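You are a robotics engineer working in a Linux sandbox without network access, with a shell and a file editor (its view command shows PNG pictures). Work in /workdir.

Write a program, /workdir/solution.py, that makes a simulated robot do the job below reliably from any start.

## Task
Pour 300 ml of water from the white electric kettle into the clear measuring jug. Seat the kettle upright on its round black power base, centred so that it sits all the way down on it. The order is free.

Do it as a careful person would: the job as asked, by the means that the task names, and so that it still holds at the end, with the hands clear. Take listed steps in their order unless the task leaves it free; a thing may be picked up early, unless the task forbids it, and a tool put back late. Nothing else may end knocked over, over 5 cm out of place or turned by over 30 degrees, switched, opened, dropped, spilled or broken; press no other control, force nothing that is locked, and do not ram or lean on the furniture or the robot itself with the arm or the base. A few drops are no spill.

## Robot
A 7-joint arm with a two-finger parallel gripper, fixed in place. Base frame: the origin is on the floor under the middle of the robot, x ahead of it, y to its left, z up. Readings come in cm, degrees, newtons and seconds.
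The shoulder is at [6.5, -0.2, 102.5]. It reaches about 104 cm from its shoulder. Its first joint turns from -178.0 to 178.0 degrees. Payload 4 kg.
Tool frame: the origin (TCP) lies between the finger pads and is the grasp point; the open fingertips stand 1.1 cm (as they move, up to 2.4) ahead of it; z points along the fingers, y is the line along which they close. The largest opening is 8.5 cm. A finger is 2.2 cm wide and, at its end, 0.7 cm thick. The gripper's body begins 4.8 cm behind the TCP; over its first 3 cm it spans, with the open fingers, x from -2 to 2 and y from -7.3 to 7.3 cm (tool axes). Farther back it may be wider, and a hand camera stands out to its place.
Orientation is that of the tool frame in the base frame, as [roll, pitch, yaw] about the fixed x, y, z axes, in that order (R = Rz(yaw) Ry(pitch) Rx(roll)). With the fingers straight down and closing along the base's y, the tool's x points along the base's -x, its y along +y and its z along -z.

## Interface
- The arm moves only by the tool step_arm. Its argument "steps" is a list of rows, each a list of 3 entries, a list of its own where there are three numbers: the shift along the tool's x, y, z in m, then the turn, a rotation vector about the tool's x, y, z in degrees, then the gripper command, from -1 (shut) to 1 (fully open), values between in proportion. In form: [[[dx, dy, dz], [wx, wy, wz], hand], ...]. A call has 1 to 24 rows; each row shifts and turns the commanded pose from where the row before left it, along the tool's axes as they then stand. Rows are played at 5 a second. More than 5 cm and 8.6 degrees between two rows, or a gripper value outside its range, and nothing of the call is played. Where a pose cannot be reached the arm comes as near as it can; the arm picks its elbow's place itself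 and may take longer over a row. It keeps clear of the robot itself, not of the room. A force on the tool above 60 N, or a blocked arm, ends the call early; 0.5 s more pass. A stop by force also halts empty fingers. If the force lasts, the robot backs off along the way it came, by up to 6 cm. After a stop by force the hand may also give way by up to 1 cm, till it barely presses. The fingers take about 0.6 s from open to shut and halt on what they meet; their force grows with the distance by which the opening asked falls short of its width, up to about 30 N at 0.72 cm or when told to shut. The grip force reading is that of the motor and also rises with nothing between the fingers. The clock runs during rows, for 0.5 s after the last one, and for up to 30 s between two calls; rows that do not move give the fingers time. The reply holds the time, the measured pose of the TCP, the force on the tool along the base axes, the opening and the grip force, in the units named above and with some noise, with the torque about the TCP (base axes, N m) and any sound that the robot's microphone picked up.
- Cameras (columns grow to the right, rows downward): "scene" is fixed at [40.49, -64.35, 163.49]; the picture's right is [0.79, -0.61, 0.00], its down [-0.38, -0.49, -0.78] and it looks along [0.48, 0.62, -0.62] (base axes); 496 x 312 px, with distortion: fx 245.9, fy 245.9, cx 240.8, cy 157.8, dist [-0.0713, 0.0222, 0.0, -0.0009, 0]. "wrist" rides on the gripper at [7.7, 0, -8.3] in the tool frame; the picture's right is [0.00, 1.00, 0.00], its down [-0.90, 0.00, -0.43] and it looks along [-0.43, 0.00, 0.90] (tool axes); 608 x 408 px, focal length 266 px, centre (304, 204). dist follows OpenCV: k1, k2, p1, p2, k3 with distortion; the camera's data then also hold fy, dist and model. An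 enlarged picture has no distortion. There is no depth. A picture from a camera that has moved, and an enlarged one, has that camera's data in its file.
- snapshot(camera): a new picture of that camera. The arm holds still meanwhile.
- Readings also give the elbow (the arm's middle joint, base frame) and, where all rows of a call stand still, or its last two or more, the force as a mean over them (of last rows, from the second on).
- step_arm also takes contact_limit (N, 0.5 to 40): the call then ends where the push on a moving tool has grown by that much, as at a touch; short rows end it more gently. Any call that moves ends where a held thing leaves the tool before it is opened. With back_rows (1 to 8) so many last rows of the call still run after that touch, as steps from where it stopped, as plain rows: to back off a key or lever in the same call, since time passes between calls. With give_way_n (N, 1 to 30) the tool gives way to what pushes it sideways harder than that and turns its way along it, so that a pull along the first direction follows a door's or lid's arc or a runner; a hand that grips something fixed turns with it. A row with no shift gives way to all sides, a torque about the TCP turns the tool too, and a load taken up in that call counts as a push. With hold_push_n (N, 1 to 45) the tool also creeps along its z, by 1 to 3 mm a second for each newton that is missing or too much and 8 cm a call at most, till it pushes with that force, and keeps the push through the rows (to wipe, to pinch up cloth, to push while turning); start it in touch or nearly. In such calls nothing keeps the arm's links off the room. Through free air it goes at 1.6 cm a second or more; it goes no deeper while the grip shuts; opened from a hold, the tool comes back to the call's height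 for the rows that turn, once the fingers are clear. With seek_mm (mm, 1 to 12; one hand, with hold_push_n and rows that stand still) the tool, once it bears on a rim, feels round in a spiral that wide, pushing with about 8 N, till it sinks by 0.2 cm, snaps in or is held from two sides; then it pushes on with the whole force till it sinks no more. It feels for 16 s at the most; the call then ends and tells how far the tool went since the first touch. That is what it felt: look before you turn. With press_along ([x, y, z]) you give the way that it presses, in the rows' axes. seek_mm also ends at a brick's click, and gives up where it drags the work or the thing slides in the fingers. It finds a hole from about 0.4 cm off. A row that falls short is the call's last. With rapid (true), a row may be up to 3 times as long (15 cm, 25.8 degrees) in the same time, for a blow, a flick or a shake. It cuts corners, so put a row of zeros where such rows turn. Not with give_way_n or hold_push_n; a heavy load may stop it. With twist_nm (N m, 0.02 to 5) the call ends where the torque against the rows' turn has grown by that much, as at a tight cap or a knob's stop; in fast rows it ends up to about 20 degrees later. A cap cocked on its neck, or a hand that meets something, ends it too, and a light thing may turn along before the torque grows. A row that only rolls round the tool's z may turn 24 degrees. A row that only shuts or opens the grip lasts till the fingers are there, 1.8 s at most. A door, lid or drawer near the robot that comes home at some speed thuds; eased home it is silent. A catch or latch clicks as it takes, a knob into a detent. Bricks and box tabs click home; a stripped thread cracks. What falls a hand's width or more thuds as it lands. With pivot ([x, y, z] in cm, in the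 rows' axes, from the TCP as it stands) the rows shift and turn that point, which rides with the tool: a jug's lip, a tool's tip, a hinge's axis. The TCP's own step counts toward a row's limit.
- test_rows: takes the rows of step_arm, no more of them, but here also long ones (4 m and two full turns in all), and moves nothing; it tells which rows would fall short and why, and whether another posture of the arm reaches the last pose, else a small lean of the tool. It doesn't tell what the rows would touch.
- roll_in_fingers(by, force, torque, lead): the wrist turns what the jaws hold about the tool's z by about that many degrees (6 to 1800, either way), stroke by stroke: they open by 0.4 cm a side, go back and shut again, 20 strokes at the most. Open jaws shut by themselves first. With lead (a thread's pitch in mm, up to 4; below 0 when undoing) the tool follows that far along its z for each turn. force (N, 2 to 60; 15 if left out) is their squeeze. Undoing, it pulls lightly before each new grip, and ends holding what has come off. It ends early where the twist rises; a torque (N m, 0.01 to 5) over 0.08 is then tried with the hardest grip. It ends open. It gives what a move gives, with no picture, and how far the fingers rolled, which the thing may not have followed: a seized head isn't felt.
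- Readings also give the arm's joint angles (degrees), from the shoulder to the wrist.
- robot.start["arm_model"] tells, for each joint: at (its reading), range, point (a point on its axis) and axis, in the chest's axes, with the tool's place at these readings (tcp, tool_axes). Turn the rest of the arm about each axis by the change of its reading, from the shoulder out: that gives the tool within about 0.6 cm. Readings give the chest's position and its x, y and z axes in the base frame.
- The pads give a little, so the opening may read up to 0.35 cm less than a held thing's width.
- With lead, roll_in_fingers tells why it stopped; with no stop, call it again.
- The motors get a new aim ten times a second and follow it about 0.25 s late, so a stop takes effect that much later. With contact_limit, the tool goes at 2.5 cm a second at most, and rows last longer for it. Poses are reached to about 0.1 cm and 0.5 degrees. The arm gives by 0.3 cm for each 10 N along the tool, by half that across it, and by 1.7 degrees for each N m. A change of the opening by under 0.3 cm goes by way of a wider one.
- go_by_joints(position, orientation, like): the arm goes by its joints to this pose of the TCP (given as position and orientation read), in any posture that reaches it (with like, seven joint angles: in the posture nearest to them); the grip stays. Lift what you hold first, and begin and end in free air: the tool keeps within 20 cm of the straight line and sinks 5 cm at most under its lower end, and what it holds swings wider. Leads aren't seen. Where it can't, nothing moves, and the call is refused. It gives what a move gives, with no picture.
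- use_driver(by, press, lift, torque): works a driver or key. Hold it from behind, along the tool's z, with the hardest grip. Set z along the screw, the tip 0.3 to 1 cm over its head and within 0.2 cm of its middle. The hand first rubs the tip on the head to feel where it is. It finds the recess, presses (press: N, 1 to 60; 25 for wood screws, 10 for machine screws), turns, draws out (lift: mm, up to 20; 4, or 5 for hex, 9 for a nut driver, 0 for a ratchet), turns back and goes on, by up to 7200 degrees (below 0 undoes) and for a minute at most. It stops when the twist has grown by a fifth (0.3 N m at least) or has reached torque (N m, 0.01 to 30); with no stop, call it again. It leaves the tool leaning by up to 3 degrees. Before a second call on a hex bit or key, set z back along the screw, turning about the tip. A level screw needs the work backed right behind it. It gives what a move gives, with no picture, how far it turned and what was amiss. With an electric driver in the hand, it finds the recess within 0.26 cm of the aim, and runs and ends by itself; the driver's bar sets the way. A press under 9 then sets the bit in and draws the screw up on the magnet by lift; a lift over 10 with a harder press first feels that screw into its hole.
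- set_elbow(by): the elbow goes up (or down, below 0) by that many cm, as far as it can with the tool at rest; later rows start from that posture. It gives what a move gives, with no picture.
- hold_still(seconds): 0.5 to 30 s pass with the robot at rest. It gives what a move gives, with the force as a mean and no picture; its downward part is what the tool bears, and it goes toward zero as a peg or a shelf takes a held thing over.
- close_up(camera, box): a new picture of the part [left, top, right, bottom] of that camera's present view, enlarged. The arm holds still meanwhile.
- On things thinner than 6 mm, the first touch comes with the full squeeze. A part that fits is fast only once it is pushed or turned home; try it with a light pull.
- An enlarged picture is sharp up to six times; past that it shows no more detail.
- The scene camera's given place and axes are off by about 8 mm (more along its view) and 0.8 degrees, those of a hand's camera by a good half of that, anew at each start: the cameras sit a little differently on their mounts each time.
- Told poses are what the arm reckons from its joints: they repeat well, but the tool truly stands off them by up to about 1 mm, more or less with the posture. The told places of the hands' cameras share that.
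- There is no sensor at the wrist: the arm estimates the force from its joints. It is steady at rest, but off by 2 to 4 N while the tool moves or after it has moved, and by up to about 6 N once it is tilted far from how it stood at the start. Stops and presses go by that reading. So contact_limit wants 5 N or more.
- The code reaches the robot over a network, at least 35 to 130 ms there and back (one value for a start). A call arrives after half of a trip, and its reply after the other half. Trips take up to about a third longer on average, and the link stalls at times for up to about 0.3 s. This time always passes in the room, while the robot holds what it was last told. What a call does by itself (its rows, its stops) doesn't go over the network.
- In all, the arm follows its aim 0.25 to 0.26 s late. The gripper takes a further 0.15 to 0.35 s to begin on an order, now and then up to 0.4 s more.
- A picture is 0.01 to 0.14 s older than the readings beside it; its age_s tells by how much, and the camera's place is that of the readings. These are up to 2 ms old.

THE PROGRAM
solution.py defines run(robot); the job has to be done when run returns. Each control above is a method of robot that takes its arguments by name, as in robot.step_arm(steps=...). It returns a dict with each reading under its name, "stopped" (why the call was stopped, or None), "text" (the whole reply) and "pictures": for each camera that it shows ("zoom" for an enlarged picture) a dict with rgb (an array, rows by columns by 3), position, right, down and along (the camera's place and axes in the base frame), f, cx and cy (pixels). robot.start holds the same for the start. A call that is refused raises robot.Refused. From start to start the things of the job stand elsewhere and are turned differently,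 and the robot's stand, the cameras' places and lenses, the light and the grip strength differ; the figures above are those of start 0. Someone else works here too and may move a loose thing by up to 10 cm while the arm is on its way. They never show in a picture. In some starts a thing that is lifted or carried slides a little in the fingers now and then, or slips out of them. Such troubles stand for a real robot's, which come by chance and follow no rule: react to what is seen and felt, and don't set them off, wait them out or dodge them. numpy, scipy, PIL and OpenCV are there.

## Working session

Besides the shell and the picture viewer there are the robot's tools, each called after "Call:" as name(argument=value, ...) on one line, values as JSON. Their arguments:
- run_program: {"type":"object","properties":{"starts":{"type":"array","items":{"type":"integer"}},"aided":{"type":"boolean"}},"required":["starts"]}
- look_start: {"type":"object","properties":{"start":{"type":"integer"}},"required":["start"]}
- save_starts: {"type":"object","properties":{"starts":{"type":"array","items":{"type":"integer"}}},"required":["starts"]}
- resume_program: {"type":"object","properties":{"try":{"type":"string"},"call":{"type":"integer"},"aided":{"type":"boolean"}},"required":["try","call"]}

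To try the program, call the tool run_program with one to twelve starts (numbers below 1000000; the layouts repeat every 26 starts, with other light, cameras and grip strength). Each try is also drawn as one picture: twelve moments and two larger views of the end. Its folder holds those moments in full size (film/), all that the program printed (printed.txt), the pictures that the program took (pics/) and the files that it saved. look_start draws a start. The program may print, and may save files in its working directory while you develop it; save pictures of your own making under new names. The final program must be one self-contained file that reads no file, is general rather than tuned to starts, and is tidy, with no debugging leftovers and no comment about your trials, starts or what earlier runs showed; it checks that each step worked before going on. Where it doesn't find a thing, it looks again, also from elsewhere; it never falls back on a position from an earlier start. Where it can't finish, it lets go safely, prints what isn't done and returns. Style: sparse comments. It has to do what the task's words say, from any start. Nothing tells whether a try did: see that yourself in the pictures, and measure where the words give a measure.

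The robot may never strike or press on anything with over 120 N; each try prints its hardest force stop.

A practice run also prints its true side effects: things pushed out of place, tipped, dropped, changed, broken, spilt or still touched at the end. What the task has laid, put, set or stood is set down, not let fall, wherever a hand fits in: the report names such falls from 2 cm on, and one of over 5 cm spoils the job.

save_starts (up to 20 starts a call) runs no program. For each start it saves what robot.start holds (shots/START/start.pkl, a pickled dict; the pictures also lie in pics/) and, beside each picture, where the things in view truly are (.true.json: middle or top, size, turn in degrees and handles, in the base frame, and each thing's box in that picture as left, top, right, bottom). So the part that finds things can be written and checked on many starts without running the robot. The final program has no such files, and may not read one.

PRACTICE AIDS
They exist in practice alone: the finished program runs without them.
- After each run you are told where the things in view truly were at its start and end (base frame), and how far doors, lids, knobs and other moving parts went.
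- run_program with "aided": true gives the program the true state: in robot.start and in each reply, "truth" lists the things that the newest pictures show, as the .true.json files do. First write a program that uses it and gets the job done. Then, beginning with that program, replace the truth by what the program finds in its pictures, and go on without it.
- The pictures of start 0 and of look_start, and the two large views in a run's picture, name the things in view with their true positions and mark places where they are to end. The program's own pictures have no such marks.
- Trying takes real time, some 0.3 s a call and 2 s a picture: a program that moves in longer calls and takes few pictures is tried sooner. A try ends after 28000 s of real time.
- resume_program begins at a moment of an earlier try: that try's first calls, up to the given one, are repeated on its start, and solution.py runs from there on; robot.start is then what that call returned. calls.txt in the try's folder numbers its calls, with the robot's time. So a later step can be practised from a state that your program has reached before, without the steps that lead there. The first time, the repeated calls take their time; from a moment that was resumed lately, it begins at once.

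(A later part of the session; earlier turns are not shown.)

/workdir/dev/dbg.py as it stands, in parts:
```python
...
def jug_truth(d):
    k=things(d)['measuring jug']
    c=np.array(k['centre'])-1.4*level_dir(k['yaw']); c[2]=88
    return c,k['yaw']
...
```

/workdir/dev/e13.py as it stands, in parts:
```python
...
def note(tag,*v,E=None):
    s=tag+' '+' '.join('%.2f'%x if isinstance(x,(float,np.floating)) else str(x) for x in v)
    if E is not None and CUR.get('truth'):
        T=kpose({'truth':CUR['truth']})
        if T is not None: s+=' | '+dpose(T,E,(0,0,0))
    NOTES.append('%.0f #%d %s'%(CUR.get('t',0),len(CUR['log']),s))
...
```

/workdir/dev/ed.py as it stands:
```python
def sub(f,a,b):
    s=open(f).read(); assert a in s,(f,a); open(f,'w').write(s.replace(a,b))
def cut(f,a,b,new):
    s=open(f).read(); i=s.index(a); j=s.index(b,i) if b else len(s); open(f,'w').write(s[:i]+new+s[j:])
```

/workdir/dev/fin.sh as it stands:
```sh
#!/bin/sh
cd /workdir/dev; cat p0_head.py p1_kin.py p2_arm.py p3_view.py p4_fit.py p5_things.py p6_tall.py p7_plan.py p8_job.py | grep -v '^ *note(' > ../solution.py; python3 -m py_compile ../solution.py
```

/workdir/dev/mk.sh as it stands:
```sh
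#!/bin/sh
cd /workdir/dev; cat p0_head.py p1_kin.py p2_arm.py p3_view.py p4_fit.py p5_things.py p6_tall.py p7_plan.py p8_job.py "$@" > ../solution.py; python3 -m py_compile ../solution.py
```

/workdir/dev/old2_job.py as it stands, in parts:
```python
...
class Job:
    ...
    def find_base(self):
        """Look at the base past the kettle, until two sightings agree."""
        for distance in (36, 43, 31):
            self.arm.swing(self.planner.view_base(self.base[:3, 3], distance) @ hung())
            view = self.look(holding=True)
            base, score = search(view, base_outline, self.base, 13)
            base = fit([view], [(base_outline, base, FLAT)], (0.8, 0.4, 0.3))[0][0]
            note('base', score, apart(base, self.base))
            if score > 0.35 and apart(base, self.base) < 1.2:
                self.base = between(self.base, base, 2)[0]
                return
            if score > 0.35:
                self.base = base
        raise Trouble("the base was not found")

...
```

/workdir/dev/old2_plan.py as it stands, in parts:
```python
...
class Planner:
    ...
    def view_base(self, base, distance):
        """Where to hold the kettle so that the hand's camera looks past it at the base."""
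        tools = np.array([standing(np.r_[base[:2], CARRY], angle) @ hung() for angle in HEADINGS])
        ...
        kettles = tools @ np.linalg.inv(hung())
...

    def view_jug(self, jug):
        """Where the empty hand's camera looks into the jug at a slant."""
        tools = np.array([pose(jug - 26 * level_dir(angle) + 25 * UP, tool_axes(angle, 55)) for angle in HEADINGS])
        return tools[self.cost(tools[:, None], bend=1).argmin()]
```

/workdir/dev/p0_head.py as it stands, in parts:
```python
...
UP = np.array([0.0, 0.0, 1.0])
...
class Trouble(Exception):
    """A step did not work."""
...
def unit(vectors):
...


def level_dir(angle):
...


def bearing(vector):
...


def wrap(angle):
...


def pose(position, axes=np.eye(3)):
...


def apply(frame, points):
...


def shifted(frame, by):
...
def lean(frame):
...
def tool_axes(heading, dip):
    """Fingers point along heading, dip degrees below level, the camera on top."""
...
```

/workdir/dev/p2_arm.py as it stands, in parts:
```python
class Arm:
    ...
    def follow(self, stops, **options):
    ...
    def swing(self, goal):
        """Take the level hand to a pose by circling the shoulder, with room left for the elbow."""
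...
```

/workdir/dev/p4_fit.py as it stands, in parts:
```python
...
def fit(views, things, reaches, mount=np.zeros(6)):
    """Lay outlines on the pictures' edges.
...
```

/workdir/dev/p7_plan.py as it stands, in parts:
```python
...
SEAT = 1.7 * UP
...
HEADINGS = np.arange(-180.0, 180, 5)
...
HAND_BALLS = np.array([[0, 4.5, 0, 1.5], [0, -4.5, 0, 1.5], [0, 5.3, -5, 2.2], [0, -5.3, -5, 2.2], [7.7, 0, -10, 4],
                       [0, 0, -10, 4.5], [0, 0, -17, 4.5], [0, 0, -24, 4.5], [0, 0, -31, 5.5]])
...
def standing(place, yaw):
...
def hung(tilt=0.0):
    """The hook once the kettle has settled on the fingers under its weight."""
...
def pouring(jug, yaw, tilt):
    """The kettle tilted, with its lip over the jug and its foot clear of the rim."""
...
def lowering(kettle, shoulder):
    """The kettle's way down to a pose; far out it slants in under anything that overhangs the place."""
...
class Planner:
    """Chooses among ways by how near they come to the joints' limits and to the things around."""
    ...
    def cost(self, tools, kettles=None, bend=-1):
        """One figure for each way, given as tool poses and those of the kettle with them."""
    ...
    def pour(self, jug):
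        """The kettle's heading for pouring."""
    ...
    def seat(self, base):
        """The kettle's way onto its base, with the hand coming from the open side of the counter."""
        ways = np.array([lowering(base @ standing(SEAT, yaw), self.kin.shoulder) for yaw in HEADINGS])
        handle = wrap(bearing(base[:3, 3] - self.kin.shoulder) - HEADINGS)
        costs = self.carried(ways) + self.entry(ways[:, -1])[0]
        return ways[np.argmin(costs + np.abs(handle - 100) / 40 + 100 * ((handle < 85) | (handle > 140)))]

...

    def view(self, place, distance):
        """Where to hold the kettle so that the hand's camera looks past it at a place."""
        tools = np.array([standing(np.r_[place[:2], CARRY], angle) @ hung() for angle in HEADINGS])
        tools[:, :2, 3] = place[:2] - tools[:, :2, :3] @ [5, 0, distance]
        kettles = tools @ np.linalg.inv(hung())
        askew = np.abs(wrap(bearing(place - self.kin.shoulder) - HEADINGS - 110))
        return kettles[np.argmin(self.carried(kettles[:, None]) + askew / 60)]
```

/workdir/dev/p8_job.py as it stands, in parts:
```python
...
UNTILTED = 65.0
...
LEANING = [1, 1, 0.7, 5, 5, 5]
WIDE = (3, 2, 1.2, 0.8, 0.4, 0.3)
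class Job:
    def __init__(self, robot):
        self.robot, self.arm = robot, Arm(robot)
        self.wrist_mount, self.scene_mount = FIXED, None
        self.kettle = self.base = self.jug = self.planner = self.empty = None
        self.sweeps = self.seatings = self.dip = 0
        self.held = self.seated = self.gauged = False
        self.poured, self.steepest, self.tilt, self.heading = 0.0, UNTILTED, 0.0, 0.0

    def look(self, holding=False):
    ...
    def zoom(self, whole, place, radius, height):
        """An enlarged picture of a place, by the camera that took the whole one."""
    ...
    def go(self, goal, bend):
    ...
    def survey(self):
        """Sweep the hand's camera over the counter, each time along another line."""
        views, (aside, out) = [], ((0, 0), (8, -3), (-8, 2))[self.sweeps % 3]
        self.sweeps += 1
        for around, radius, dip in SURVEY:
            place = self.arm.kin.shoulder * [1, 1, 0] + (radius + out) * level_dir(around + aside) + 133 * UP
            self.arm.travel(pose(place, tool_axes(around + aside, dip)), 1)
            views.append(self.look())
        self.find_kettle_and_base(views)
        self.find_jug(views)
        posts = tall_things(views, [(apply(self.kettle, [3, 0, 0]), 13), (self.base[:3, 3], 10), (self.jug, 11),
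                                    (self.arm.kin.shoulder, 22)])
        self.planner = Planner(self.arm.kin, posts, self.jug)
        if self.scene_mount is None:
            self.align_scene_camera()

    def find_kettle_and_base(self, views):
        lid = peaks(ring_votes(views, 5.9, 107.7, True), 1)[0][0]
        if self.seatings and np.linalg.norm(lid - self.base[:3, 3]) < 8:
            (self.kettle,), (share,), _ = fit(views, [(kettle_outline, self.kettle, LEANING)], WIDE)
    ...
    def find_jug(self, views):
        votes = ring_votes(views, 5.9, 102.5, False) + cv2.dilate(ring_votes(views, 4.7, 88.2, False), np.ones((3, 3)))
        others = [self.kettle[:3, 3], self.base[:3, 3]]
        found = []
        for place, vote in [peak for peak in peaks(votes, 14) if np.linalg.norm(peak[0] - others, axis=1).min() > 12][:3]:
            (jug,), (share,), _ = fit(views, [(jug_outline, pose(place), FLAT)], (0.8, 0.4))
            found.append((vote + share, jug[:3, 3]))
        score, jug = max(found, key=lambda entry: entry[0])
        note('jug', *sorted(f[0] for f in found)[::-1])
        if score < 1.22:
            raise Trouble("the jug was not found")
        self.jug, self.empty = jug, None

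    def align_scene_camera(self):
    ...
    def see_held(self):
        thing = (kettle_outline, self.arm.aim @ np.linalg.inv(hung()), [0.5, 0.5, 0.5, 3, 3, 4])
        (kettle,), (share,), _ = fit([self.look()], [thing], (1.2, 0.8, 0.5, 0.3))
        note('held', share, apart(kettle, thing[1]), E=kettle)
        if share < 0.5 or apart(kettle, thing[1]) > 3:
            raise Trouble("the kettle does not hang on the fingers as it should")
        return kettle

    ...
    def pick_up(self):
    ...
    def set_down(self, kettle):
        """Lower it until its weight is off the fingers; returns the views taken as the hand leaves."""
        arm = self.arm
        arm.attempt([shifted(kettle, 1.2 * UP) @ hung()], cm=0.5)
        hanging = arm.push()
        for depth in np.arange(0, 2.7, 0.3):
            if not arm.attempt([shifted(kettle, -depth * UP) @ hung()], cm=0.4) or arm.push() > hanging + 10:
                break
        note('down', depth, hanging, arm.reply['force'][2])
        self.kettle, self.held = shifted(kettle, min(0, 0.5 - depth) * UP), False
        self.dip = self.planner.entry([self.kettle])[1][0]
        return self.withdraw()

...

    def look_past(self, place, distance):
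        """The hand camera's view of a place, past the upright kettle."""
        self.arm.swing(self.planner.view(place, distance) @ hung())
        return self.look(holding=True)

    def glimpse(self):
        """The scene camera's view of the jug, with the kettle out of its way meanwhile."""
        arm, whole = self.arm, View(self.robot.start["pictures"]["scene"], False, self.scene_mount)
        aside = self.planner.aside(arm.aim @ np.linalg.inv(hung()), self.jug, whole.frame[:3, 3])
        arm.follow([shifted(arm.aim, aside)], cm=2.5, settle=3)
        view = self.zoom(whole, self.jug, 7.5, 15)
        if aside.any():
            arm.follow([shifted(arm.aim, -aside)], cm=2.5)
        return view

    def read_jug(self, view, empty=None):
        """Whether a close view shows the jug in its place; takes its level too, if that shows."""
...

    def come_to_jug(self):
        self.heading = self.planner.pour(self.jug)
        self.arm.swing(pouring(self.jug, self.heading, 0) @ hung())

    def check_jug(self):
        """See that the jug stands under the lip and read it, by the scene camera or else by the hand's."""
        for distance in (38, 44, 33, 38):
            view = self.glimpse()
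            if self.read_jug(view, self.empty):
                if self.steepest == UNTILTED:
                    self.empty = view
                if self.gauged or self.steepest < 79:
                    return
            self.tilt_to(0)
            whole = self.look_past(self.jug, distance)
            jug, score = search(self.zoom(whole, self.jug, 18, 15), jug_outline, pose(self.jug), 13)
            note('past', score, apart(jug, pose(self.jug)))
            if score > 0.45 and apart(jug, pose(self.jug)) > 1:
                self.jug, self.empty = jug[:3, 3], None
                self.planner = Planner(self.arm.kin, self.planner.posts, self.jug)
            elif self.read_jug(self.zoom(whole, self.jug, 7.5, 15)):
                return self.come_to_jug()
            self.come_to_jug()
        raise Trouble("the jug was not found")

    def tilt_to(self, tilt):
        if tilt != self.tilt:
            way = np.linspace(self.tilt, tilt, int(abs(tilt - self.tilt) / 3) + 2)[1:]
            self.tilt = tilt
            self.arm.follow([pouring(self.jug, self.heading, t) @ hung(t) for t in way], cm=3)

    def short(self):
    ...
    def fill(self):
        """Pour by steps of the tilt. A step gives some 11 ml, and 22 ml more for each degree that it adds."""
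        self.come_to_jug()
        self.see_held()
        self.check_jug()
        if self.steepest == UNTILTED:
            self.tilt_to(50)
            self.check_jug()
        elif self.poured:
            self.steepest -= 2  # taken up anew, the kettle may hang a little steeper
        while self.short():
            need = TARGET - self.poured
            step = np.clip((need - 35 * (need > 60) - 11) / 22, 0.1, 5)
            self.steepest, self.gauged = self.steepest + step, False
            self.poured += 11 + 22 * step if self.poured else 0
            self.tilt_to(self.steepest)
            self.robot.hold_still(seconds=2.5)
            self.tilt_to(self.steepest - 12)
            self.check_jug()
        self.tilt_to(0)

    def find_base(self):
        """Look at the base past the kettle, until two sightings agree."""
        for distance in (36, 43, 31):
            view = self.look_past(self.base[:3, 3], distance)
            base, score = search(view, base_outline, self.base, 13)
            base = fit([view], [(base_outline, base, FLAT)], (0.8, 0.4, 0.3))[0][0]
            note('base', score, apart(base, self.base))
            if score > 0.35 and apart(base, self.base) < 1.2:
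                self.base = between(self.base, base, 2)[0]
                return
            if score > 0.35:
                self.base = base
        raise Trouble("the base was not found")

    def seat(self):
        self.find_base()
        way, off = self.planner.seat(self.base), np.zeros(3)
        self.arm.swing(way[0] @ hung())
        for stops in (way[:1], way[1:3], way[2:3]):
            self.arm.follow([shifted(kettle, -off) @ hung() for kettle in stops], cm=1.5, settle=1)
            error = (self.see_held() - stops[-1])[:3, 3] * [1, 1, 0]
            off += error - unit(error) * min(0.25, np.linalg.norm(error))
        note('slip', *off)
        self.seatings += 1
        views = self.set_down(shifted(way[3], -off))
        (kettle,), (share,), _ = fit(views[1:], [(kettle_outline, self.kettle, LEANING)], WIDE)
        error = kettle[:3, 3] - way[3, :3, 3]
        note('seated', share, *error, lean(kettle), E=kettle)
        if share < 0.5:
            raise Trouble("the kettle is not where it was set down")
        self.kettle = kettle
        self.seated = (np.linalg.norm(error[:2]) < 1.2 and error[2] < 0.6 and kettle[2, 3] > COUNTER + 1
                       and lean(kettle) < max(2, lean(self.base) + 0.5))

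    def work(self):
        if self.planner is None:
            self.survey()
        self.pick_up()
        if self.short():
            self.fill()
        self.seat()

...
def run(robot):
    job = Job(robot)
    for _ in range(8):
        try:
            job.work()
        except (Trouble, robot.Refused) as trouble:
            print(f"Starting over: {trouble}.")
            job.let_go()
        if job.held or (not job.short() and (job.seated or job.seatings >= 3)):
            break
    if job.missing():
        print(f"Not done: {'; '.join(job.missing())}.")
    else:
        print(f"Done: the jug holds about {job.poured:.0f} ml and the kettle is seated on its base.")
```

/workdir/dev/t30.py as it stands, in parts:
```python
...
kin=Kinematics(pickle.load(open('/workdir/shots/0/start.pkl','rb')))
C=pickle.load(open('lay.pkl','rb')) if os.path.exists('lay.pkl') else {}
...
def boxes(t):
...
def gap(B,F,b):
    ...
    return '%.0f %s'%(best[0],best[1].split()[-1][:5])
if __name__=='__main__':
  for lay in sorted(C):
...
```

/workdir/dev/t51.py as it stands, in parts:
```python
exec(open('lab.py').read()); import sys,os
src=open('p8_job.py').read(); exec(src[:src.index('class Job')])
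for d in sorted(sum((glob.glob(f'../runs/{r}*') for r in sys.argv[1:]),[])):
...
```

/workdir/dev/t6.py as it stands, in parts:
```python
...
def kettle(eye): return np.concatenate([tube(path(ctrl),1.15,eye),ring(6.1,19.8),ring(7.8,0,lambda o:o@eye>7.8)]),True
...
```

```bash
cd /workdir/dev; cp p8_job.py old3_job.py; cp p7_plan.py old3_plan.py; python3 - <<'E'
from ed import *
f='p8_job.py'
sub(f,"self.kettle = self.base = self.jug = self.planner = self.empty = None","self.kettle = self.base = self.jug = self.planner = self.empty = self.unseen = None")
sub(f,"""        if self.scene_mount is None:
            self.align_scene_camera()
""","""        if self.scene_mount is None:
            self.align_scene_camera()
        if self.steepest > UNTILTED and not self.gauged:
            self.go(self.planner.view_jug(self.jug), 1)
            self.read_jug(self.zoom(self.look(), self.jug, 7.5, 15))
""")
sub(f,"thing = (kettle_outline, self.arm.aim @ np.linalg.inv(hung()), [0.5, 0.5, 0.5, 3, 3, 4])","thing = (handle_outline, self.arm.aim @ np.linalg.inv(hung()), [0.3, 0.3, 0.3, 2, 2, 3])")
cut(f,"    def look_past(","    def glimpse(","")
cut(f,"    def come_to_jug(","    def tilt_to(",'''    def check_jug(self):
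        """See that the jug still stands under the lip, and read it."""
        for _ in range(3):
            view = self.glimpse()
            if self.read_jug(view, self.empty) and (self.gauged or self.steepest < 79):
                self.empty = view if self.steepest == UNTILTED else self.empty
                return
        self.unseen = self.jug
        raise Trouble("the scene camera does not show the jug and its level")

''')
cut(f,"        self.come_to_jug()\n        self.see_held()","        while self.short():",'''        self.heading = self.planner.pour(self.jug)
        self.arm.swing(pouring(self.jug, self.heading, 0) @ hung())
        self.see_held()
        # A jug that the scene camera missed, though it has not moved, is read by the hand's camera after each step.
        if self.unseen is None or np.linalg.norm(self.unseen - self.jug) > 1:
            self.check_jug()
            self.tilt_to(50)
            self.check_jug()
''')
sub(f,"            view = self.look_past(self.base[:3, 3], distance)\n","            self.arm.swing(self.planner.view_base(self.base[:3, 3], distance) @ hung())\n            view = self.look(holding=True)\n")
cut(f,"        way, off = self.planner.seat(self.base)","        note('seated'",'''        way = self.planner.seat(self.base)
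        self.arm.swing(way[0] @ hung())
        slip = (self.see_held() - way[0])[:3, 3] * [1, 1, 0]
        way[:, :3, 3] -= slip - unit(slip) * min(0.25, np.linalg.norm(slip))
        note('slip', *slip)
        self.arm.follow(way[1:3] @ hung(), cm=1.5)
        self.seatings += 1
        views = self.set_down(way[3])
        (kettle,), (share,), _ = fit(views[1:], [(kettle_outline, self.kettle, LEANING)], WIDE)
        error = kettle[:3, 3] - apply(self.base, SEAT)
''')
sub(f,"and lean(kettle) < max(2, lean(self.base) + 0.5))","and lean(kettle) < (2 if lean(self.base) < 2 else 3.5))")
sub(f,"np.arange(0, 2.7, 0.3)","np.arange(0, 4.5, 0.3)")
sub(f,"""    def work(self):
        if self.planner is None:
            self.survey()
        self.pick_up()
        if self.short():
            self.fill()
""","""    def work(self, pour):
        if self.planner is None:
            self.survey()
        self.pick_up()
        if pour and self.short():
            self.fill()
""")
sub(f,"""    for _ in range(8):
        try:
            job.work()""","""    for pour in [True] * 8 + [False] * 3:
        try:
            job.work(pour)""")
sub(f,"if job.held or (not job.short() and (job.seated or job.seatings >= 3)):","if job.held or (not (pour and job.short()) and (job.seated or job.seatings >= 3)):")
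f='p7_plan.py'
sub(f,"        ways = np.array([lowering(base @ standing(SEAT, yaw), self.kin.shoulder) for yaw in HEADINGS])","        touch = apply(base, SEAT) + 7 * np.sin(np.radians(lean(base))) * UP\n        ways = np.array([lowering(standing(touch, yaw), self.kin.shoulder) for yaw in HEADINGS])")
sub(f,"def view(self, place, distance)","def view_base(self, place, distance)")
open(f,'a').write('''
    def view_jug(self, jug):
        """Where the empty hand's camera looks into the jug at a slant."""
        tools = np.array([pose(jug - 26 * level_dir(angle) + 25 * UP, tool_axes(angle, 55)) for angle in HEADINGS])
        return tools[self.cost(tools[:, None], bend=1).argmin()]
''')
E
cat > t50.py <<'E'
src=open('t30.py').read(); exec(src[:src.index("if __name__")])
o=[]
for lay in sorted(C):
    run,posts,tr,th=C[lay]; Bx=boxes(th); J,_=jug_truth(tr); P=Planner(kin,posts,J)
    t=P.view_jug(J); o.append('%d: %.1f %d %s'%(lay,P.cost(t[None,None],bend=1)[0],wrap(bearing(t[:3,2])-bearing(J-kin.shoulder)),gap(Bx,[t],HAND_BALLS)))
print(*o,sep=' | ')
E
python3 t50.py; cat e16.py | head -40; cat sm.py
```

```text
0: 0.9 -40 13 handl | 1: 3.5 47 21 jug | 2: 3.6 47 21 handl | 3: 0.9 -42 20 handl | 4: 3.9 48 19 handl | 5: 2.3 -46 21 jug | 6: 3.6 49 20 handl | 7: 2.0 -44 20 handl | 8: 0.1 -34 20 handl | 9: 1.8 43 21 jug | 10: 0.4 -38 18 handl | 11: 2.0 42 21 jug | 12: 0.3 -35 21 jug | 13: 1.6 43 18 handl | 14: 3.5 46 21 jug | 15: 3.4 46 21 jug | 16: 0.8 42 21 jug | 17: 3.8 49 19 handl | 18: 0.0 -31 21 jug | 19: 2.9 46 20 handl | 20: 0.9 41 18 handl | 21: 3.7 -48 19 handl | 22: 0.0 33 18 handl | 23: 0.0 -43 21 jug | 24: 1.9 -43 21 jug | 25: 2.4 46 21 handl

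def AFTER(J):
    A=J.arm; J.robot.hold_still(seconds=1)
    J.read_jug(J.zoom(View(J.robot.snapshot(camera='scene')['pictures']['scene'],False,J.scene_mount),J.jug,7.5,15),J.empty)
    c,yaw=jug_truth(J.robot.start); b=bearing(c-A.kin.shoulder); h=yaw if abs(wrap(yaw-b))<90 else yaw+180
    side=max((1,-1),key=lambda s:np.linalg.norm(c+6*level_dir(h+90*s)-A.kin.shoulder))
    P=pose(c+5.8*level_dir(h+90*side)+13.3*UP,tool_axes(h,90)); A.fingers(3)
    if not A.travel(hovering(P,A.kin.shoulder),1): return note('dump','no way')
    C=pose(A.kin.shoulder*[1,1,0]+52*level_dir(b)+124*UP,tool_axes(b,90))
    ok=[A.attempt([shifted(P,5*UP),P],cm=1.5)]; A.fingers(0)
    ok.append(A.attempt([shifted(P,12*UP),C],cm=2,degrees=5))
    ok.append(A.attempt([pose(C[:3,3],turn(side*a*level_dir(b))@C[:3,:3]) for a in (40,80,118)],degrees=4)); J.robot.hold_still(seconds=4)
    r=J.robot.snapshot(camera='scene'); note('dump',ok,things(r).get('measuring jug',{}).get('tilt'))
import sys,glob,re
for d in sorted(glob.glob(f'/workdir/runs/{sys.argv[1]}_start*'),key=lambda d:int(d.split('start')[1])):
    try: N=open(d+'/notes.txt').read().split('\n')
    except: continue
    s=int(d.split('start')[1]); o=['%d(L%d)'%(s,s%26)]; reads=[]; wat=None
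    for l in N:
        w=l.split()
        if len(w)<3: continue
        t=w[2]
        if t=='water': wat=w; continue
        if t=='sight' and float(w[4])>.5 and float(w[5])<1: continue
        if t=='read':
            if w[4]!='None': reads.append('%.1f:%.0f'%(float(w[3]),float(w[4]))+('~' if abs(float(wat[5]))>.3 else '')+('(%s)'%wat[3] if float(wat[3])<.72 else ''))
            elif float(wat[3])>.35 or float(w[3])>76: reads.append('%.1f:-(%s@%s)'%(float(w[3]),wat[3],wat[4]))
            continue
        if reads: o.append(' '.join(reads)); reads=[]
        if t=='see' and float(w[3])>.68 and float(w[4])<.6: continue
        if t=='held' and float(w[3])>.75 and float(w[4])<.9: continue
        if t in('pinch','slip') or (t=='down' and .1<float(w[3])<.7) or (t=='base' and float(w[3])>.6 and float(w[4])<.6): continue
        if t=='survey' and min(map(float,w[3:-1]))>.75 and float(w[-1])<2 or t=='jug' and float(w[3])>1.35: continue
        if t=='plan' and float(w[3])<6: continue
        o.append(' '.join(w[1:] if t not in('plan','seated') else w[2:]))
    print('; '.join(o+[' '.join(reads)]))
```

```bash
cd /workdir/dev; python3 - <<'E'
from ed import *
f='p8_job.py'
sub(f," = self.empty = self.unseen = None"," = self.empty = None")
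sub(f,"self.held = self.seated = self.gauged = False","self.held = self.seated = self.gauged = self.hidden = False")
sub(f,"        self.jug, self.empty = jug, None\n","        if self.jug is None or np.linalg.norm(jug - self.jug) > 1:\n            self.empty, self.hidden = None, False\n        self.jug = jug\n")
sub(f,"self.unseen = self.jug","self.hidden = True")
sub(f,"""        # A jug that the scene camera missed, though it has not moved, is read by the hand's camera after each step.
        if self.unseen is None or np.linalg.norm(self.unseen - self.jug) > 1:""","""        if not self.hidden:  # a hidden jug is read by the hand's camera, with the kettle put back after each step""")
E
cat > e17.py <<'E'

FAULT={(30,5):'jug',(36,-7):'kettle',(38,4):'base',(39,-2):'blind',(31,-7):'jug2',(32,-5):'pour',(41,8):'kettle2',(31,3):'base2'}
_survey=Job.survey; _glimpse=Job.glimpse; _tilt=Job.tilt_to
def fault(J):
    c=jug_truth(J.robot.start)[0][:2]
    return next((v for k,v in FAULT.items() if np.linalg.norm(c-k)<.8),None)
def survey(J):
    _survey(J); f=fault(J); note('fault',f)
    if J.sweeps>1: return
    if f=='jug': J.jug=J.jug+[6,6,0]
    if f=='jug2': J.jug=J.jug+[0,-3,0]
    if f=='kettle': J.kettle=shifted(J.kettle,[-5,-7,0])
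    if f=='kettle2': J.kettle=shifted(J.kettle,[3,2,0])
    if f=='base': J.base=shifted(J.base,[-6,7,0])
    if f=='base2': J.base=shifted(J.base,[2,-9,0])
    J.planner=Planner(J.arm.kin,J.planner.posts,J.jug)
def glimpse(J):
    v=_glimpse(J)
    if fault(J)=='blind': v.rgb=0*v.rgb+100; v.gray=0*v.gray+100
    return v
def tilt_to(J,t):
    _tilt(J,t)
    if fault(J)=='pour' and J.sweeps==1 and t>79: J.robot.hold_still(seconds=2.5); raise Trouble('fake')
Job.survey=survey; Job.glimpse=glimpse; Job.tilt_to=tilt_to
E
./mk.sh dbg.py e13.py e17.py
```

```text
(no output)
```

Call:
run_program(starts=[4,5,9,13,14,15,16,17,12,20], aided=true)

```text
start 4: the program ran to its end; ended at 400 s after 452 calls; force stops 0; side effects: none; picture: runs/036_start4/film.png
truly, at the start (base frame, cm): electric kettle middle [29.4, 39.0, 97.8], turned -88.0 degrees; measuring jug middle [31.0, 3.7, 95.2], turned -57.0 degrees; kettle base top [71.3, 14.3, 89.7], turned -96.0 degrees; kettle lid middle [29.4, 41.8, 107.9], turned to -0.0 degrees (shut 0.0, open 82.0); kettle switch middle [19.9, 36.2, 90.2], turned to -0.0 degrees (shut 0.0, open 14.0)
truly, at the end (base frame, cm): electric kettle middle [29.9, 38.8, 97.8], turned -84.0 degrees; measuring jug middle [31.0, 3.7, 95.2], turned -57.0 degrees; kettle base top [71.3, 14.3, 89.7], turned -96.0 degrees; kettle lid middle [29.6, 41.6, 107.9], turned to -0.0 degrees (shut 0.0, open 82.0); kettle switch middle [20.6, 35.4, 90.2], turned to 0.0 degrees (shut 0.0, open 14.0)
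truly, parts that move: kettle lid turns from 0 (shut) to 82 (open) degrees: -0 at the start, -0 to -0 on the way, -0 at the end; kettle switch turns from 0 (shut) to 14 (open) degrees: -0 at the start, -0 to -0 on the way, 0 at the end; top drawer slides from 0 (shut) to 475 (open) mm: 0 at the start, 0 to 0 on the way, 0 at the end; second drawer slides from 0 (shut) to 475 (open) mm: 0 at the start, 0 to 0 on the way, 0 at the end; kitchen scale tare button slides from 0 (shut) to 2 (open) mm: -0 at the start, -0 to -0 on the way, -0 at the end; dial turns from 0 (shut) to 355 (open) degrees: 0 at the start, 0 to 0 on the way, 0 at the end
Starting over: the scene camera does not show the jug and its level.
Starting over: the jug was not found.
Starting over: the jug was not found.
Starting over: the jug was not found.
Starting over: the scene camera does not show the jug and its level.
Starting over: the kettle was not found.
Starting over: the jug was not found.
Starting over: the jug was not found.
Starting over: the jug was not found.
Starting over: the jug was not found.
Starting over: the jug was not found.
Not done: the level in the jug could not be read; the jug holds about 0 ml; the kettle is not seated on its base.

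start 5: the program ran to its end; ended at 317 s after 247 calls; force stops 0; side effects: none; picture: runs/036_start5/film.png
truly, at the start (base frame, cm): electric kettle middle [33.1, 16.2, 97.8], turned -22.0 degrees; measuring jug middle [37.0, -6.7, 95.2], turned 8.0 degrees; kettle base top [73.2, 17.3, 89.7], turned -87.0 degrees; kettle lid middle [30.5, 17.3, 107.9], turned to -0.0 degrees (shut 0.0, open 82.0); kettle switch middle [31.6, 6.4, 90.2], turned to -0.0 degrees (shut 0.0, open 14.0); dish cloth middle [40.9, -21.3, 89.4], its own corners [[38.8, -17.6, 88.1], [35.0, -23.3, 88.1], [48.1, -28.5, 88.1], [50.4, -9.8, 88.1]], 30% lying open; kitchen scale tare button middle [57.9, -13.0, 89.9], slid to -0.0 (shut 0.0, open 0.2)
truly, at the end (base frame, cm): electric kettle middle [72.4, 14.1, 99.4], turned -103.0 degrees; measuring jug middle [37.0, -6.7, 95.2], turned 8.0 degrees; kettle lid middle [73.1, 16.8, 109.5], turned to -0.0 degrees (shut 0.0, open 82.0); kettle switch middle [62.4, 13.9, 91.8], turned to 0.0 degrees (shut 0.0, open 14.0); lunch box lid middle [97.1, 5.0, 115.0], turned to -0.0 degrees (shut 0.0, open 105.0); kettle base middle [73.2, 17.3, 89.1], turned -87.0 degrees; lid middle [84.0, -14.0, 104.7], turned -90.0 degrees; lunch box middle [97.4, 5.0, 110.4], turned -93.0 degrees; kitchen scale middle [66.5, -7.5, 88.9], turned -90.0 degrees; tumbler middle [64.2, 35.5, 95.0], turned -90.0 degrees; teacup middle [97.4, 26.0, 111.4], turned -60.0 degrees; kettle base plug middle [91.9, -2.0, 97.5], turned -90.0 degrees; kettle base cord middle [87.1, 5.3, 89.8]; kitchen scale tare button middle [57.9, -13.0, 89.9], slid to -0.0 (shut 0.0, open 0.2); teaspoon middle [51.0, 34.5, 88.7], turned -82.0 degrees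; glass storage jar middle [84.0, -14.0, 96.2], turned -90.0 degrees
truly, parts that move: kettle lid turns from 0 (shut) to 82 (open) degrees: -0 at the start, -0 to -0 on the way, -0 at the end; kettle switch turns from 0 (shut) to 14 (open) degrees: -0 at the start, -0 to -0 on the way, 0 at the end; kitchen scale tare button slides from 0 (shut) to 2 (open) mm: -0 at the start, -0 to -0 on the way, -0 at the end; top drawer slides from 0 (shut) to 475 (open) mm: 0 at the start, 0 to 0 on the way, 0 at the end; second drawer slides from 0 (shut) to 475 (open) mm: 0 at the start, 0 to 0 on the way, 0 at the end; dial turns from 0 (shut) to 355 (open) degrees: 0 at the start, 0 to 0 on the way, 0 at the end; lunch box lid turns from 0 (shut) to 105 (open) degrees: -0 at the start, -0 to -0 on the way, -0 at the end
Starting over: the kettle is not where it was.
Starting over: a move was cut short (out of reach).
Done: the jug holds about 301 ml and the kettle is seated on its base.

start 9: the program ran to its end; ended at 176 s after 125 calls; force stops 0; side effects: none; picture: runs/036_start9/film.png
truly, at the start (base frame, cm): electric kettle middle [32.6, 35.0, 97.8], turned -81.0 degrees; measuring jug middle [36.6, 4.2, 95.2], turned 157.0 degrees; kettle base top [76.2, 26.3, 89.7], turned -174.0 degrees; kettle lid middle [32.2, 37.8, 107.9], turned to -0.0 degrees (shut 0.0, open 82.0); kettle switch middle [23.5, 31.1, 90.2], turned to -0.0 degrees (shut 0.0, open 14.0); teaspoon middle [51.0, 44.5, 88.7], turned -82.0 degrees
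truly, at the end (base frame, cm): electric kettle middle [75.2, 23.4, 99.4], turned -107.0 degrees; measuring jug middle [36.6, 4.2, 95.2], turned 157.0 degrees; kettle lid middle [76.1, 26.0, 109.5], turned to -0.0 degrees (shut 0.0, open 82.0); kettle switch middle [65.3, 23.9, 91.8], turned to 0.0 degrees (shut 0.0, open 14.0); lunch box lid middle [97.1, 15.0, 115.0], turned to -0.0 degrees (shut 0.0, open 105.0); lunch box middle [97.4, 15.0, 110.4], turned -93.0 degrees; lid middle [84.0, -4.0, 104.7], turned -90.0 degrees; kettle base middle [76.2, 26.3, 89.1], turned -174.0 degrees; teacup middle [97.4, 36.0, 111.4], turned -60.0 degrees; kettle base cord middle [81.9, 11.9, 90.5]; kettle base plug middle [91.9, 8.0, 97.5], turned -90.0 degrees; kitchen scale middle [66.5, 2.5, 88.9], turned -90.0 degrees; tumbler middle [64.2, 45.5, 95.0], turned -90.0 degrees; kitchen scale tare button middle [57.9, -3.0, 89.9], slid to -0.0 (shut 0.0, open 0.2); glass storage jar middle [84.0, -4.0, 96.2], turned -90.0 degrees; cereal bowl middle [97.4, -7.0, 111.7], turned -90.0 degrees
truly, parts that move: kettle lid turns from 0 (shut) to 82 (open) degrees: -0 at the start, -0 to -0 on the way, -0 at the end; kettle switch turns from 0 (shut) to 14 (open) degrees: -0 at the start, -0 to -0 on the way, 0 at the end; top drawer slides from 0 (shut) to 475 (open) mm: 0 at the start, 0 to 0 on the way, 0 at the end; second drawer slides from 0 (shut) to 475 (open) mm: 0 at the start, 0 to 0 on the way, 0 at the end; lunch box lid turns from 0 (shut) to 105 (open) degrees: -0 at the start, -0 to -0 on the way, -0 at the end; kitchen scale tare button slides from 0 (shut) to 2 (open) mm: -0 at the start, -0 to -0 on the way, -0 at the end
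Done: the jug holds about 301 ml and the kettle is seated on its base.

start 13: the program ran to its end; ended at 1054 s after 712 calls; force stops 0; side effects: none; picture: runs/036_start13/film.png
truly, at the start (base frame, cm): electric kettle middle [38.8, 29.5, 97.8], turned -41.0 degrees; measuring jug middle [37.9, -3.1, 95.2], turned -122.0 degrees; kettle base top [79.0, 15.0, 89.7], turned -90.0 degrees; kettle lid middle [36.7, 31.4, 107.9], turned to -0.0 degrees (shut 0.0, open 82.0); kettle switch middle [34.4, 20.6, 90.2], turned to -0.0 degrees (shut 0.0, open 14.0)
truly, at the end (base frame, cm): electric kettle middle [78.1, 12.4, 99.4], turned -110.0 degrees; measuring jug middle [37.9, -3.1, 95.2], turned -122.0 degrees; kettle lid middle [79.1, 15.0, 109.5], turned to -0.0 degrees (shut 0.0, open 82.0); kettle switch middle [68.2, 13.4, 91.8], turned to 0.0 degrees (shut 0.0, open 14.0); lunch box lid middle [102.1, 5.0, 115.0], turned to -0.0 degrees (shut 0.0, open 105.0); kettle base middle [79.0, 15.0, 89.1], turned -90.0 degrees; lid middle [89.0, -14.0, 104.7], turned -90.0 degrees; lunch box middle [102.4, 5.0, 110.4], turned -93.0 degrees; tumbler middle [69.2, 35.5, 95.0], turned -90.0 degrees; kitchen scale middle [71.5, -7.5, 88.9], turned -90.0 degrees; teacup middle [102.4, 26.0, 111.4], turned -60.0 degrees; kettle base plug middle [96.9, -2.0, 97.5], turned -90.0 degrees; kitchen scale tare button middle [62.9, -13.0, 89.9], slid to -0.0 (shut 0.0, open 0.2); kettle base cord middle [92.7, 3.2, 89.3]; teaspoon middle [56.0, 34.5, 88.7], turned -82.0 degrees; glass storage jar middle [89.0, -14.0, 96.2], turned -90.0 degrees
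truly, parts that move: kettle lid turns from 0 (shut) to 82 (open) degrees: -0 at the start, -0 to -0 on the way, -0 at the end; kettle switch turns from 0 (shut) to 14 (open) degrees: -0 at the start, -0 to -0 on the way, 0 at the end; top drawer slides from 0 (shut) to 475 (open) mm: 0 at the start, 0 to 0 on the way, 0 at the end; second drawer slides from 0 (shut) to 475 (open) mm: 0 at the start, 0 to 0 on the way, 0 at the end; kitchen scale tare button slides from 0 (shut) to 2 (open) mm: -0 at the start, -0 to -0 on the way, -0 at the end; lunch box lid turns from 0 (shut) to 105 (open) degrees: -0 at the start, -0 to -0 on the way, -0 at the end
Starting over: the scene camera does not show the jug and its level.
Starting over: the scene camera does not show the jug and its level.
Starting over: the scene camera does not show the jug and its level.
Starting over: the scene camera does not show the jug and its level.
Starting over: the scene camera does not show the jug and its level.
Starting over: the scene camera does not show the jug and its level.
Done: the jug holds about 296 ml and the kettle is seated on its base.

start 14: the program ran to its end; ended at 313 s after 216 calls; force stops 0; side effects: none; picture: runs/036_start14/film.png
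truly, at the start (base frame, cm): electric kettle middle [37.4, 21.6, 97.8], turned -119.0 degrees; measuring jug middle [31.4, -5.9, 95.2], turned 81.0 degrees; kettle base top [82.4, 15.4, 89.7], turned 179.0 degrees; kettle lid middle [38.8, 24.1, 107.9], turned to -0.0 degrees (shut 0.0, open 82.0); kettle switch middle [27.8, 24.2, 90.2], turned to -0.0 degrees (shut 0.0, open 14.0)
truly, at the end (base frame, cm): electric kettle middle [82.2, 12.0, 99.4], turned -87.0 degrees; measuring jug middle [31.4, -5.9, 95.2], turned 81.0 degrees; kettle lid middle [82.2, 14.8, 109.5], turned to -0.0 degrees (shut 0.0, open 82.0); lunch box lid middle [102.1, 5.0, 115.0], turned to -0.0 degrees (shut 0.0, open 105.0); lid middle [89.0, -14.0, 104.7], turned -90.0 degrees; lunch box middle [102.4, 5.0, 110.4], turned -93.0 degrees; kettle switch middle [72.7, 9.2, 91.8], turned to 0.0 degrees (shut 0.0, open 14.0); kettle base plug middle [96.9, -2.0, 97.5], turned -90.0 degrees; kettle base cord middle [86.9, 1.8, 90.8]; teacup middle [102.4, 26.0, 111.4], turned -60.0 degrees; kettle base middle [82.4, 15.4, 89.1], turned 179.0 degrees; kitchen scale middle [71.5, -7.5, 88.9], turned -90.0 degrees; cereal bowl middle [102.4, -17.0, 111.7], turned -90.0 degrees; glass storage jar middle [89.0, -14.0, 96.2], turned -90.0 degrees; teapot lid middle [74.4, -27.5, 100.9], turned 0.0 degrees; tumbler middle [69.2, 35.5, 95.0], turned -90.0 degrees
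truly, parts that move: kettle lid turns from 0 (shut) to 82 (open) degrees: -0 at the start, -0 to -0 on the way, -0 at the end; kettle switch turns from 0 (shut) to 14 (open) degrees: -0 at the start, -0 to -0 on the way, 0 at the end; top drawer slides from 0 (shut) to 475 (open) mm: 0 at the start, 0 to 0 on the way, 0 at the end; second drawer slides from 0 (shut) to 475 (open) mm: 0 at the start, 0 to 0 on the way, 0 at the end; kitchen scale tare button slides from 0 (shut) to 2 (open) mm: -0 at the start, -0 to -0 on the way, -0 at the end; dial turns from 0 (shut) to 355 (open) degrees: 0 at the start, 0 to 0 on the way, 0 at the end; lunch box lid turns from 0 (shut) to 105 (open) degrees: -0 at the start, -0 to -0 on the way, -0 at the end
Starting over: the scene camera does not show the jug and its level.
Done: the jug holds about 303 ml and the kettle is seated on its base.

start 15: the program ran to its end; ended at 340 s after 221 calls; force stops 0; side effects: none; picture: runs/036_start15/film.png
truly, at the start (base frame, cm): electric kettle middle [32.9, 25.9, 97.8], turned -120.0 degrees; measuring jug middle [33.3, -5.5, 95.2], turned -14.0 degrees; kettle base top [66.8, 12.8, 89.7], turned -88.0 degrees; dish cloth middle [40.9, -21.3, 89.4], its own corners [[38.8, -17.6, 88.1], [35.0, -23.3, 88.1], [48.1, -28.5, 88.1], [50.4, -9.9, 88.1]], 30% lying open; kitchen scale tare button middle [57.9, -13.0, 89.9], slid to -0.0 (shut 0.0, open 0.2)
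truly, at the end (base frame, cm): electric kettle middle [65.2, 10.0, 99.4], turned -118.0 degrees; measuring jug middle [33.3, -5.5, 95.2], turned -14.0 degrees; kettle lid middle [66.6, 12.4, 109.5], turned to -0.0 degrees (shut 0.0, open 82.0); kettle switch middle [55.5, 12.3, 91.8], turned to 0.0 degrees (shut 0.0, open 14.0); kettle base middle [66.8, 12.8, 89.1], turned -88.0 degrees; kitchen scale middle [66.5, -7.5, 88.9], turned -90.0 degrees; kitchen scale tare button middle [57.9, -13.0, 89.9], slid to -0.0 (shut 0.0, open 0.2); lid middle [84.0, -14.0, 104.7], turned -90.0 degrees; tumbler middle [64.2, 35.5, 95.0], turned -90.0 degrees; lunch box lid middle [97.1, 5.0, 115.0], turned to -0.0 degrees (shut 0.0, open 105.0); teaspoon middle [51.0, 34.5, 88.7], turned -82.0 degrees; kettle base cord middle [83.7, 3.1, 89.9]; lunch box middle [97.4, 5.0, 110.4], turned -93.0 degrees; kettle base plug middle [91.9, -2.0, 97.5], turned -90.0 degrees; teapot lid middle [69.4, -27.5, 100.9], turned 0.0 degrees
truly, parts that move: kitchen scale tare button slides from 0 (shut) to 2 (open) mm: -0 at the start, -0 to -0 on the way, -0 at the end; kettle lid turns from 0 (shut) to 82 (open) degrees: -0 at the start, -0 to -0 on the way, -0 at the end; kettle switch turns from 0 (shut) to 14 (open) degrees: -0 at the start, -0 to -0 on the way, 0 at the end; top drawer slides from 0 (shut) to 475 (open) mm: 0 at the start, 0 to 0 on the way, 0 at the end; second drawer slides from 0 (shut) to 475 (open) mm: 0 at the start, 0 to 0 on the way, 0 at the end; lunch box lid turns from 0 (shut) to 105 (open) degrees: -0 at the start, -0 to -0 on the way, -0 at the end; dial turns from 0 (shut) to 355 (open) degrees: 0 at the start, 0 to 0 on the way, 0 at the end
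Starting over: fake.
Done: the jug holds about 302 ml and the kettle is seated on its base.

start 16: the program ran to its end; ended at 216 s after 164 calls; force stops 0; side effects: none; picture: runs/036_start16/film.png
truly, at the start (base frame, cm): electric kettle middle [36.5, 44.5, 97.8], turned 3.0 degrees; measuring jug middle [42.0, 6.8, 95.2], turned -60.0 degrees; kettle base top [71.5, 19.5, 89.7], turned -104.0 degrees; kettle lid middle [33.7, 44.4, 107.9], turned to -0.0 degrees (shut 0.0, open 82.0); kettle switch middle [39.5, 35.0, 90.2], turned to -0.0 degrees (shut 0.0, open 14.0); teaspoon middle [56.0, 39.5, 88.7], turned -82.0 degrees
truly, at the end (base frame, cm): electric kettle middle [70.2, 16.8, 99.4], turned -117.0 degrees; measuring jug middle [42.0, 6.8, 95.2], turned -60.0 degrees; kettle lid middle [71.6, 19.3, 109.5], turned to -0.0 degrees (shut 0.0, open 82.0); kettle switch middle [60.5, 19.2, 91.8], turned to 0.0 degrees (shut 0.0, open 14.0); kettle base middle [71.5, 19.5, 89.1], turned -104.0 degrees; tumbler middle [69.2, 40.5, 95.0], turned -90.0 degrees; kitchen scale middle [71.5, -2.5, 88.9], turned -90.0 degrees; kitchen scale tare button middle [62.9, -8.0, 89.9], slid to -0.0 (shut 0.0, open 0.2); teaspoon middle [56.0, 39.5, 88.7], turned -82.0 degrees; lid middle [89.0, -9.0, 104.7], turned -90.0 degrees; lunch box lid middle [102.1, 10.0, 115.0], turned to -0.0 degrees (shut 0.0, open 105.0); kettle base cord middle [87.6, 8.0, 90.5]; lunch box middle [102.4, 10.0, 110.4], turned -93.0 degrees
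truly, parts that move: kettle lid turns from 0 (shut) to 82 (open) degrees: -0 at the start, -0 to -0 on the way, -0 at the end; kettle switch turns from 0 (shut) to 14 (open) degrees: -0 at the start, -0 to -0 on the way, 0 at the end; top drawer slides from 0 (shut) to 475 (open) mm: 0 at the start, 0 to 0 on the way, 0 at the end; second drawer slides from 0 (shut) to 475 (open) mm: 0 at the start, 0 to 0 on the way, 0 at the end; kitchen scale tare button slides from 0 (shut) to 2 (open) mm: -0 at the start, -0 to -0 on the way, -0 at the end; lunch box lid turns from 0 (shut) to 105 (open) degrees: -0 at the start, -0 to -0 on the way, -0 at the end
Starting over: the kettle is not where it was.
Done: the jug holds about 303 ml and the kettle is seated on its base.

start 17: the program ran to its end; ended at 180 s after 129 calls; force stops 0; side effects: none; picture: runs/036_start17/film.png
truly, at the start (base frame, cm): electric kettle middle [30.4, 29.2, 97.8], turned 87.0 degrees; measuring jug middle [29.6, 2.1, 95.2], turned -159.0 degrees; kettle base top [71.4, 20.3, 89.7], turned -72.0 degrees; kettle lid middle [30.2, 26.4, 107.9], turned to -0.0 degrees (shut 0.0, open 82.0); kettle switch middle [40.1, 31.2, 90.2], turned to -0.0 degrees (shut 0.0, open 14.0)
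truly, at the end (base frame, cm): electric kettle middle [70.0, 17.7, 99.4], turned -112.0 degrees; measuring jug middle [29.6, 2.1, 95.2], turned -159.0 degrees; kettle lid middle [71.1, 20.3, 109.5], turned to -0.0 degrees (shut 0.0, open 82.0); kettle switch middle [60.2, 19.1, 91.8], turned to 0.0 degrees (shut 0.0, open 14.0); kettle base middle [71.4, 20.3, 89.1], turned -72.0 degrees; lunch box lid middle [97.1, 10.0, 115.0], turned to -0.0 degrees (shut 0.0, open 105.0); lid middle [84.0, -9.0, 104.7], turned -90.0 degrees; kitchen scale middle [66.5, -2.5, 88.9], turned -90.0 degrees; tumbler middle [64.2, 40.5, 95.0], turned -90.0 degrees; lunch box middle [97.4, 10.0, 110.4], turned -93.0 degrees; kettle base plug middle [91.9, 3.0, 97.5], turned -90.0 degrees; teacup middle [97.4, 31.0, 111.4], turned -60.0 degrees; teaspoon middle [51.0, 39.5, 88.7], turned -82.0 degrees; kettle base cord middle [86.4, 10.8, 89.8]; glass storage jar middle [84.0, -9.0, 96.2], turned -90.0 degrees; teapot lid middle [69.4, -22.5, 100.9], turned 0.0 degrees
truly, parts that move: kettle lid turns from 0 (shut) to 82 (open) degrees: -0 at the start, -0 to -0 on the way, -0 at the end; kettle switch turns from 0 (shut) to 14 (open) degrees: -0 at the start, -0 to -0 on the way, 0 at the end; top drawer slides from 0 (shut) to 475 (open) mm: 0 at the start, 0 to 0 on the way, 0 at the end; second drawer slides from 0 (shut) to 475 (open) mm: 0 at the start, 0 to 0 on the way, 0 at the end; kitchen scale tare button slides from 0 (shut) to 2 (open) mm: -0 at the start, -0 to -0 on the way, -0 at the end; lunch box lid turns from 0 (shut) to 105 (open) degrees: -0 at the start, -0 to -0 on the way, -0 at the end
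Done: the jug holds about 307 ml and the kettle is seated on its base.

start 12: the program ran to its end; ended at 333 s after 250 calls; force stops 0; side effects: none; picture: runs/036_start12/film.png
truly, at the start (base frame, cm): electric kettle middle [41.2, 44.7, 97.8], turned 12.0 degrees; measuring jug middle [45.4, 1.5, 95.2], turned 72.0 degrees; kettle base top [90.2, 13.2, 91.0], turned -83.0 degrees; kettle lid middle [38.4, 44.1, 107.9], turned to -0.0 degrees (shut 0.0, open 82.0); kettle switch middle [45.6, 35.8, 90.2], turned to -0.0 degrees (shut 0.0, open 14.0)
truly, at the end (base frame, cm): electric kettle middle [88.0, 10.3, 99.8], turned -118.0 degrees; measuring jug middle [45.4, 1.5, 95.2], turned 72.0 degrees; kettle lid middle [89.0, 13.1, 109.8], turned to -0.0 degrees (shut 0.0, open 82.0); lunch box lid middle [107.1, 10.0, 115.0], turned to -0.0 degrees (shut 0.0, open 105.0); lid middle [94.0, -9.0, 104.7], turned -90.0 degrees; lunch box middle [107.4, 10.0, 110.4], turned -93.0 degrees; kettle switch middle [78.6, 12.4, 91.8], turned to 0.0 degrees (shut 0.0, open 14.0); kettle base plug middle [101.9, 3.0, 97.5], turned -90.0 degrees; kitchen scale middle [76.1, -2.8, 88.9], turned -89.0 degrees; kettle base middle [90.2, 12.7, 89.5], turned -91.0 degrees; cereal bowl middle [107.4, -12.0, 111.7], turned -90.0 degrees; glass storage jar middle [94.0, -9.0, 96.2], turned -90.0 degrees; teacup middle [107.4, 31.0, 111.4], turned -60.0 degrees; teapot lid middle [79.4, -22.5, 100.9], turned 0.0 degrees; kitchen scale tare button middle [67.5, -8.4, 89.9], slid to -0.0 (shut 0.0, open 0.2); kettle base cord middle [100.6, 6.3, 89.5]
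truly, parts that move: kettle lid turns from 0 (shut) to 82 (open) degrees: -0 at the start, -0 to -0 on the way, -0 at the end; kettle switch turns from 0 (shut) to 14 (open) degrees: -0 at the start, -0 to -0 on the way, 0 at the end; lunch box lid turns from 0 (shut) to 105 (open) degrees: -0 at the start, -0 to -0 on the way, -0 at the end; kitchen scale tare button slides from 0 (shut) to 2 (open) mm: -0 at the start, -0 to -0 on the way, -0 at the end; top drawer slides from 0 (shut) to 475 (open) mm: 0 at the start, 0 to 0 on the way, 0 at the end
Done: the jug holds about 296 ml and the kettle is seated on its base.

start 20: the program ran to its end; ended at 285 s after 209 calls; force stops 0; side effects: none; picture: runs/036_start20/film.png
truly, at the start (base frame, cm): electric kettle middle [37.0, 25.9, 97.8], turned 175.0 degrees; measuring jug middle [40.2, -3.9, 95.2], turned -174.0 degrees; kettle base top [87.1, 8.5, 90.6], turned 125.0 degrees; dish cloth middle [45.9, -16.3, 89.4], its own corners [[43.8, -12.6, 88.1], [40.0, -18.3, 88.1], [53.1, -23.5, 88.1], [55.4, -4.9, 88.1]], 30% lying open; kettle lid middle [39.8, 25.6, 107.9], turned to -0.0 degrees (shut 0.0, open 82.0); kitchen scale tare button middle [61.6, -9.0, 89.9], slid to -0.0 (shut 0.0, open 0.2)
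truly, at the end (base frame, cm): electric kettle middle [83.9, 6.8, 100.6], turned -127.0 degrees; measuring jug middle [40.2, -3.9, 95.2], turned -174.0 degrees; kettle lid middle [85.8, 9.5, 110.6], turned to -0.0 degrees (shut 0.0, open 82.0); lid middle [89.0, -9.0, 104.7], turned -90.0 degrees; lunch box lid middle [102.1, 10.0, 115.0], turned to -0.0 degrees (shut 0.0, open 105.0); kettle switch middle [74.6, 10.2, 93.0], turned to 0.0 degrees (shut 0.0, open 14.0); lunch box middle [102.4, 10.0, 110.4], turned -93.0 degrees; kettle base plug middle [96.9, 3.0, 97.5], turned -89.0 degrees; cereal bowl middle [102.4, -12.0, 111.7], turned -90.0 degrees; kitchen scale middle [70.2, -3.5, 88.9], turned -89.0 degrees; glass storage jar middle [89.0, -9.0, 96.2], turned -90.0 degrees; kettle base middle [88.0, 8.9, 89.6], turned 131.0 degrees; teacup middle [102.4, 31.0, 111.4], turned -60.0 degrees; kitchen scale tare button middle [61.6, -9.1, 89.9], slid to -0.0 (shut 0.0, open 0.2); teapot middle [74.0, -22.5, 93.9], turned 0.0 degrees
truly, parts that move: kettle lid turns from 0 (shut) to 82 (open) degrees: -0 at the start, -0 to -0 on the way, -0 at the end; kitchen scale tare button slides from 0 (shut) to 2 (open) mm: -0 at the start, -0 to -0 on the way, -0 at the end; kettle switch turns from 0 (shut) to 14 (open) degrees: -0 at the start, -0 to -0 on the way, 0 at the end; lunch box lid turns from 0 (shut) to 105 (open) degrees: -0 at the start, -0 to -0 on the way, -0 at the end; dial turns from 0 (shut) to 355 (open) degrees: 0 at the start, 0 to 0 on the way, 0 at the end; top drawer slides from 0 (shut) to 475 (open) mm: 0 at the start, 0 to 0 on the way, 0 at the end
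Done: the jug holds about 295 ml and the kettle is seated on its base.
```

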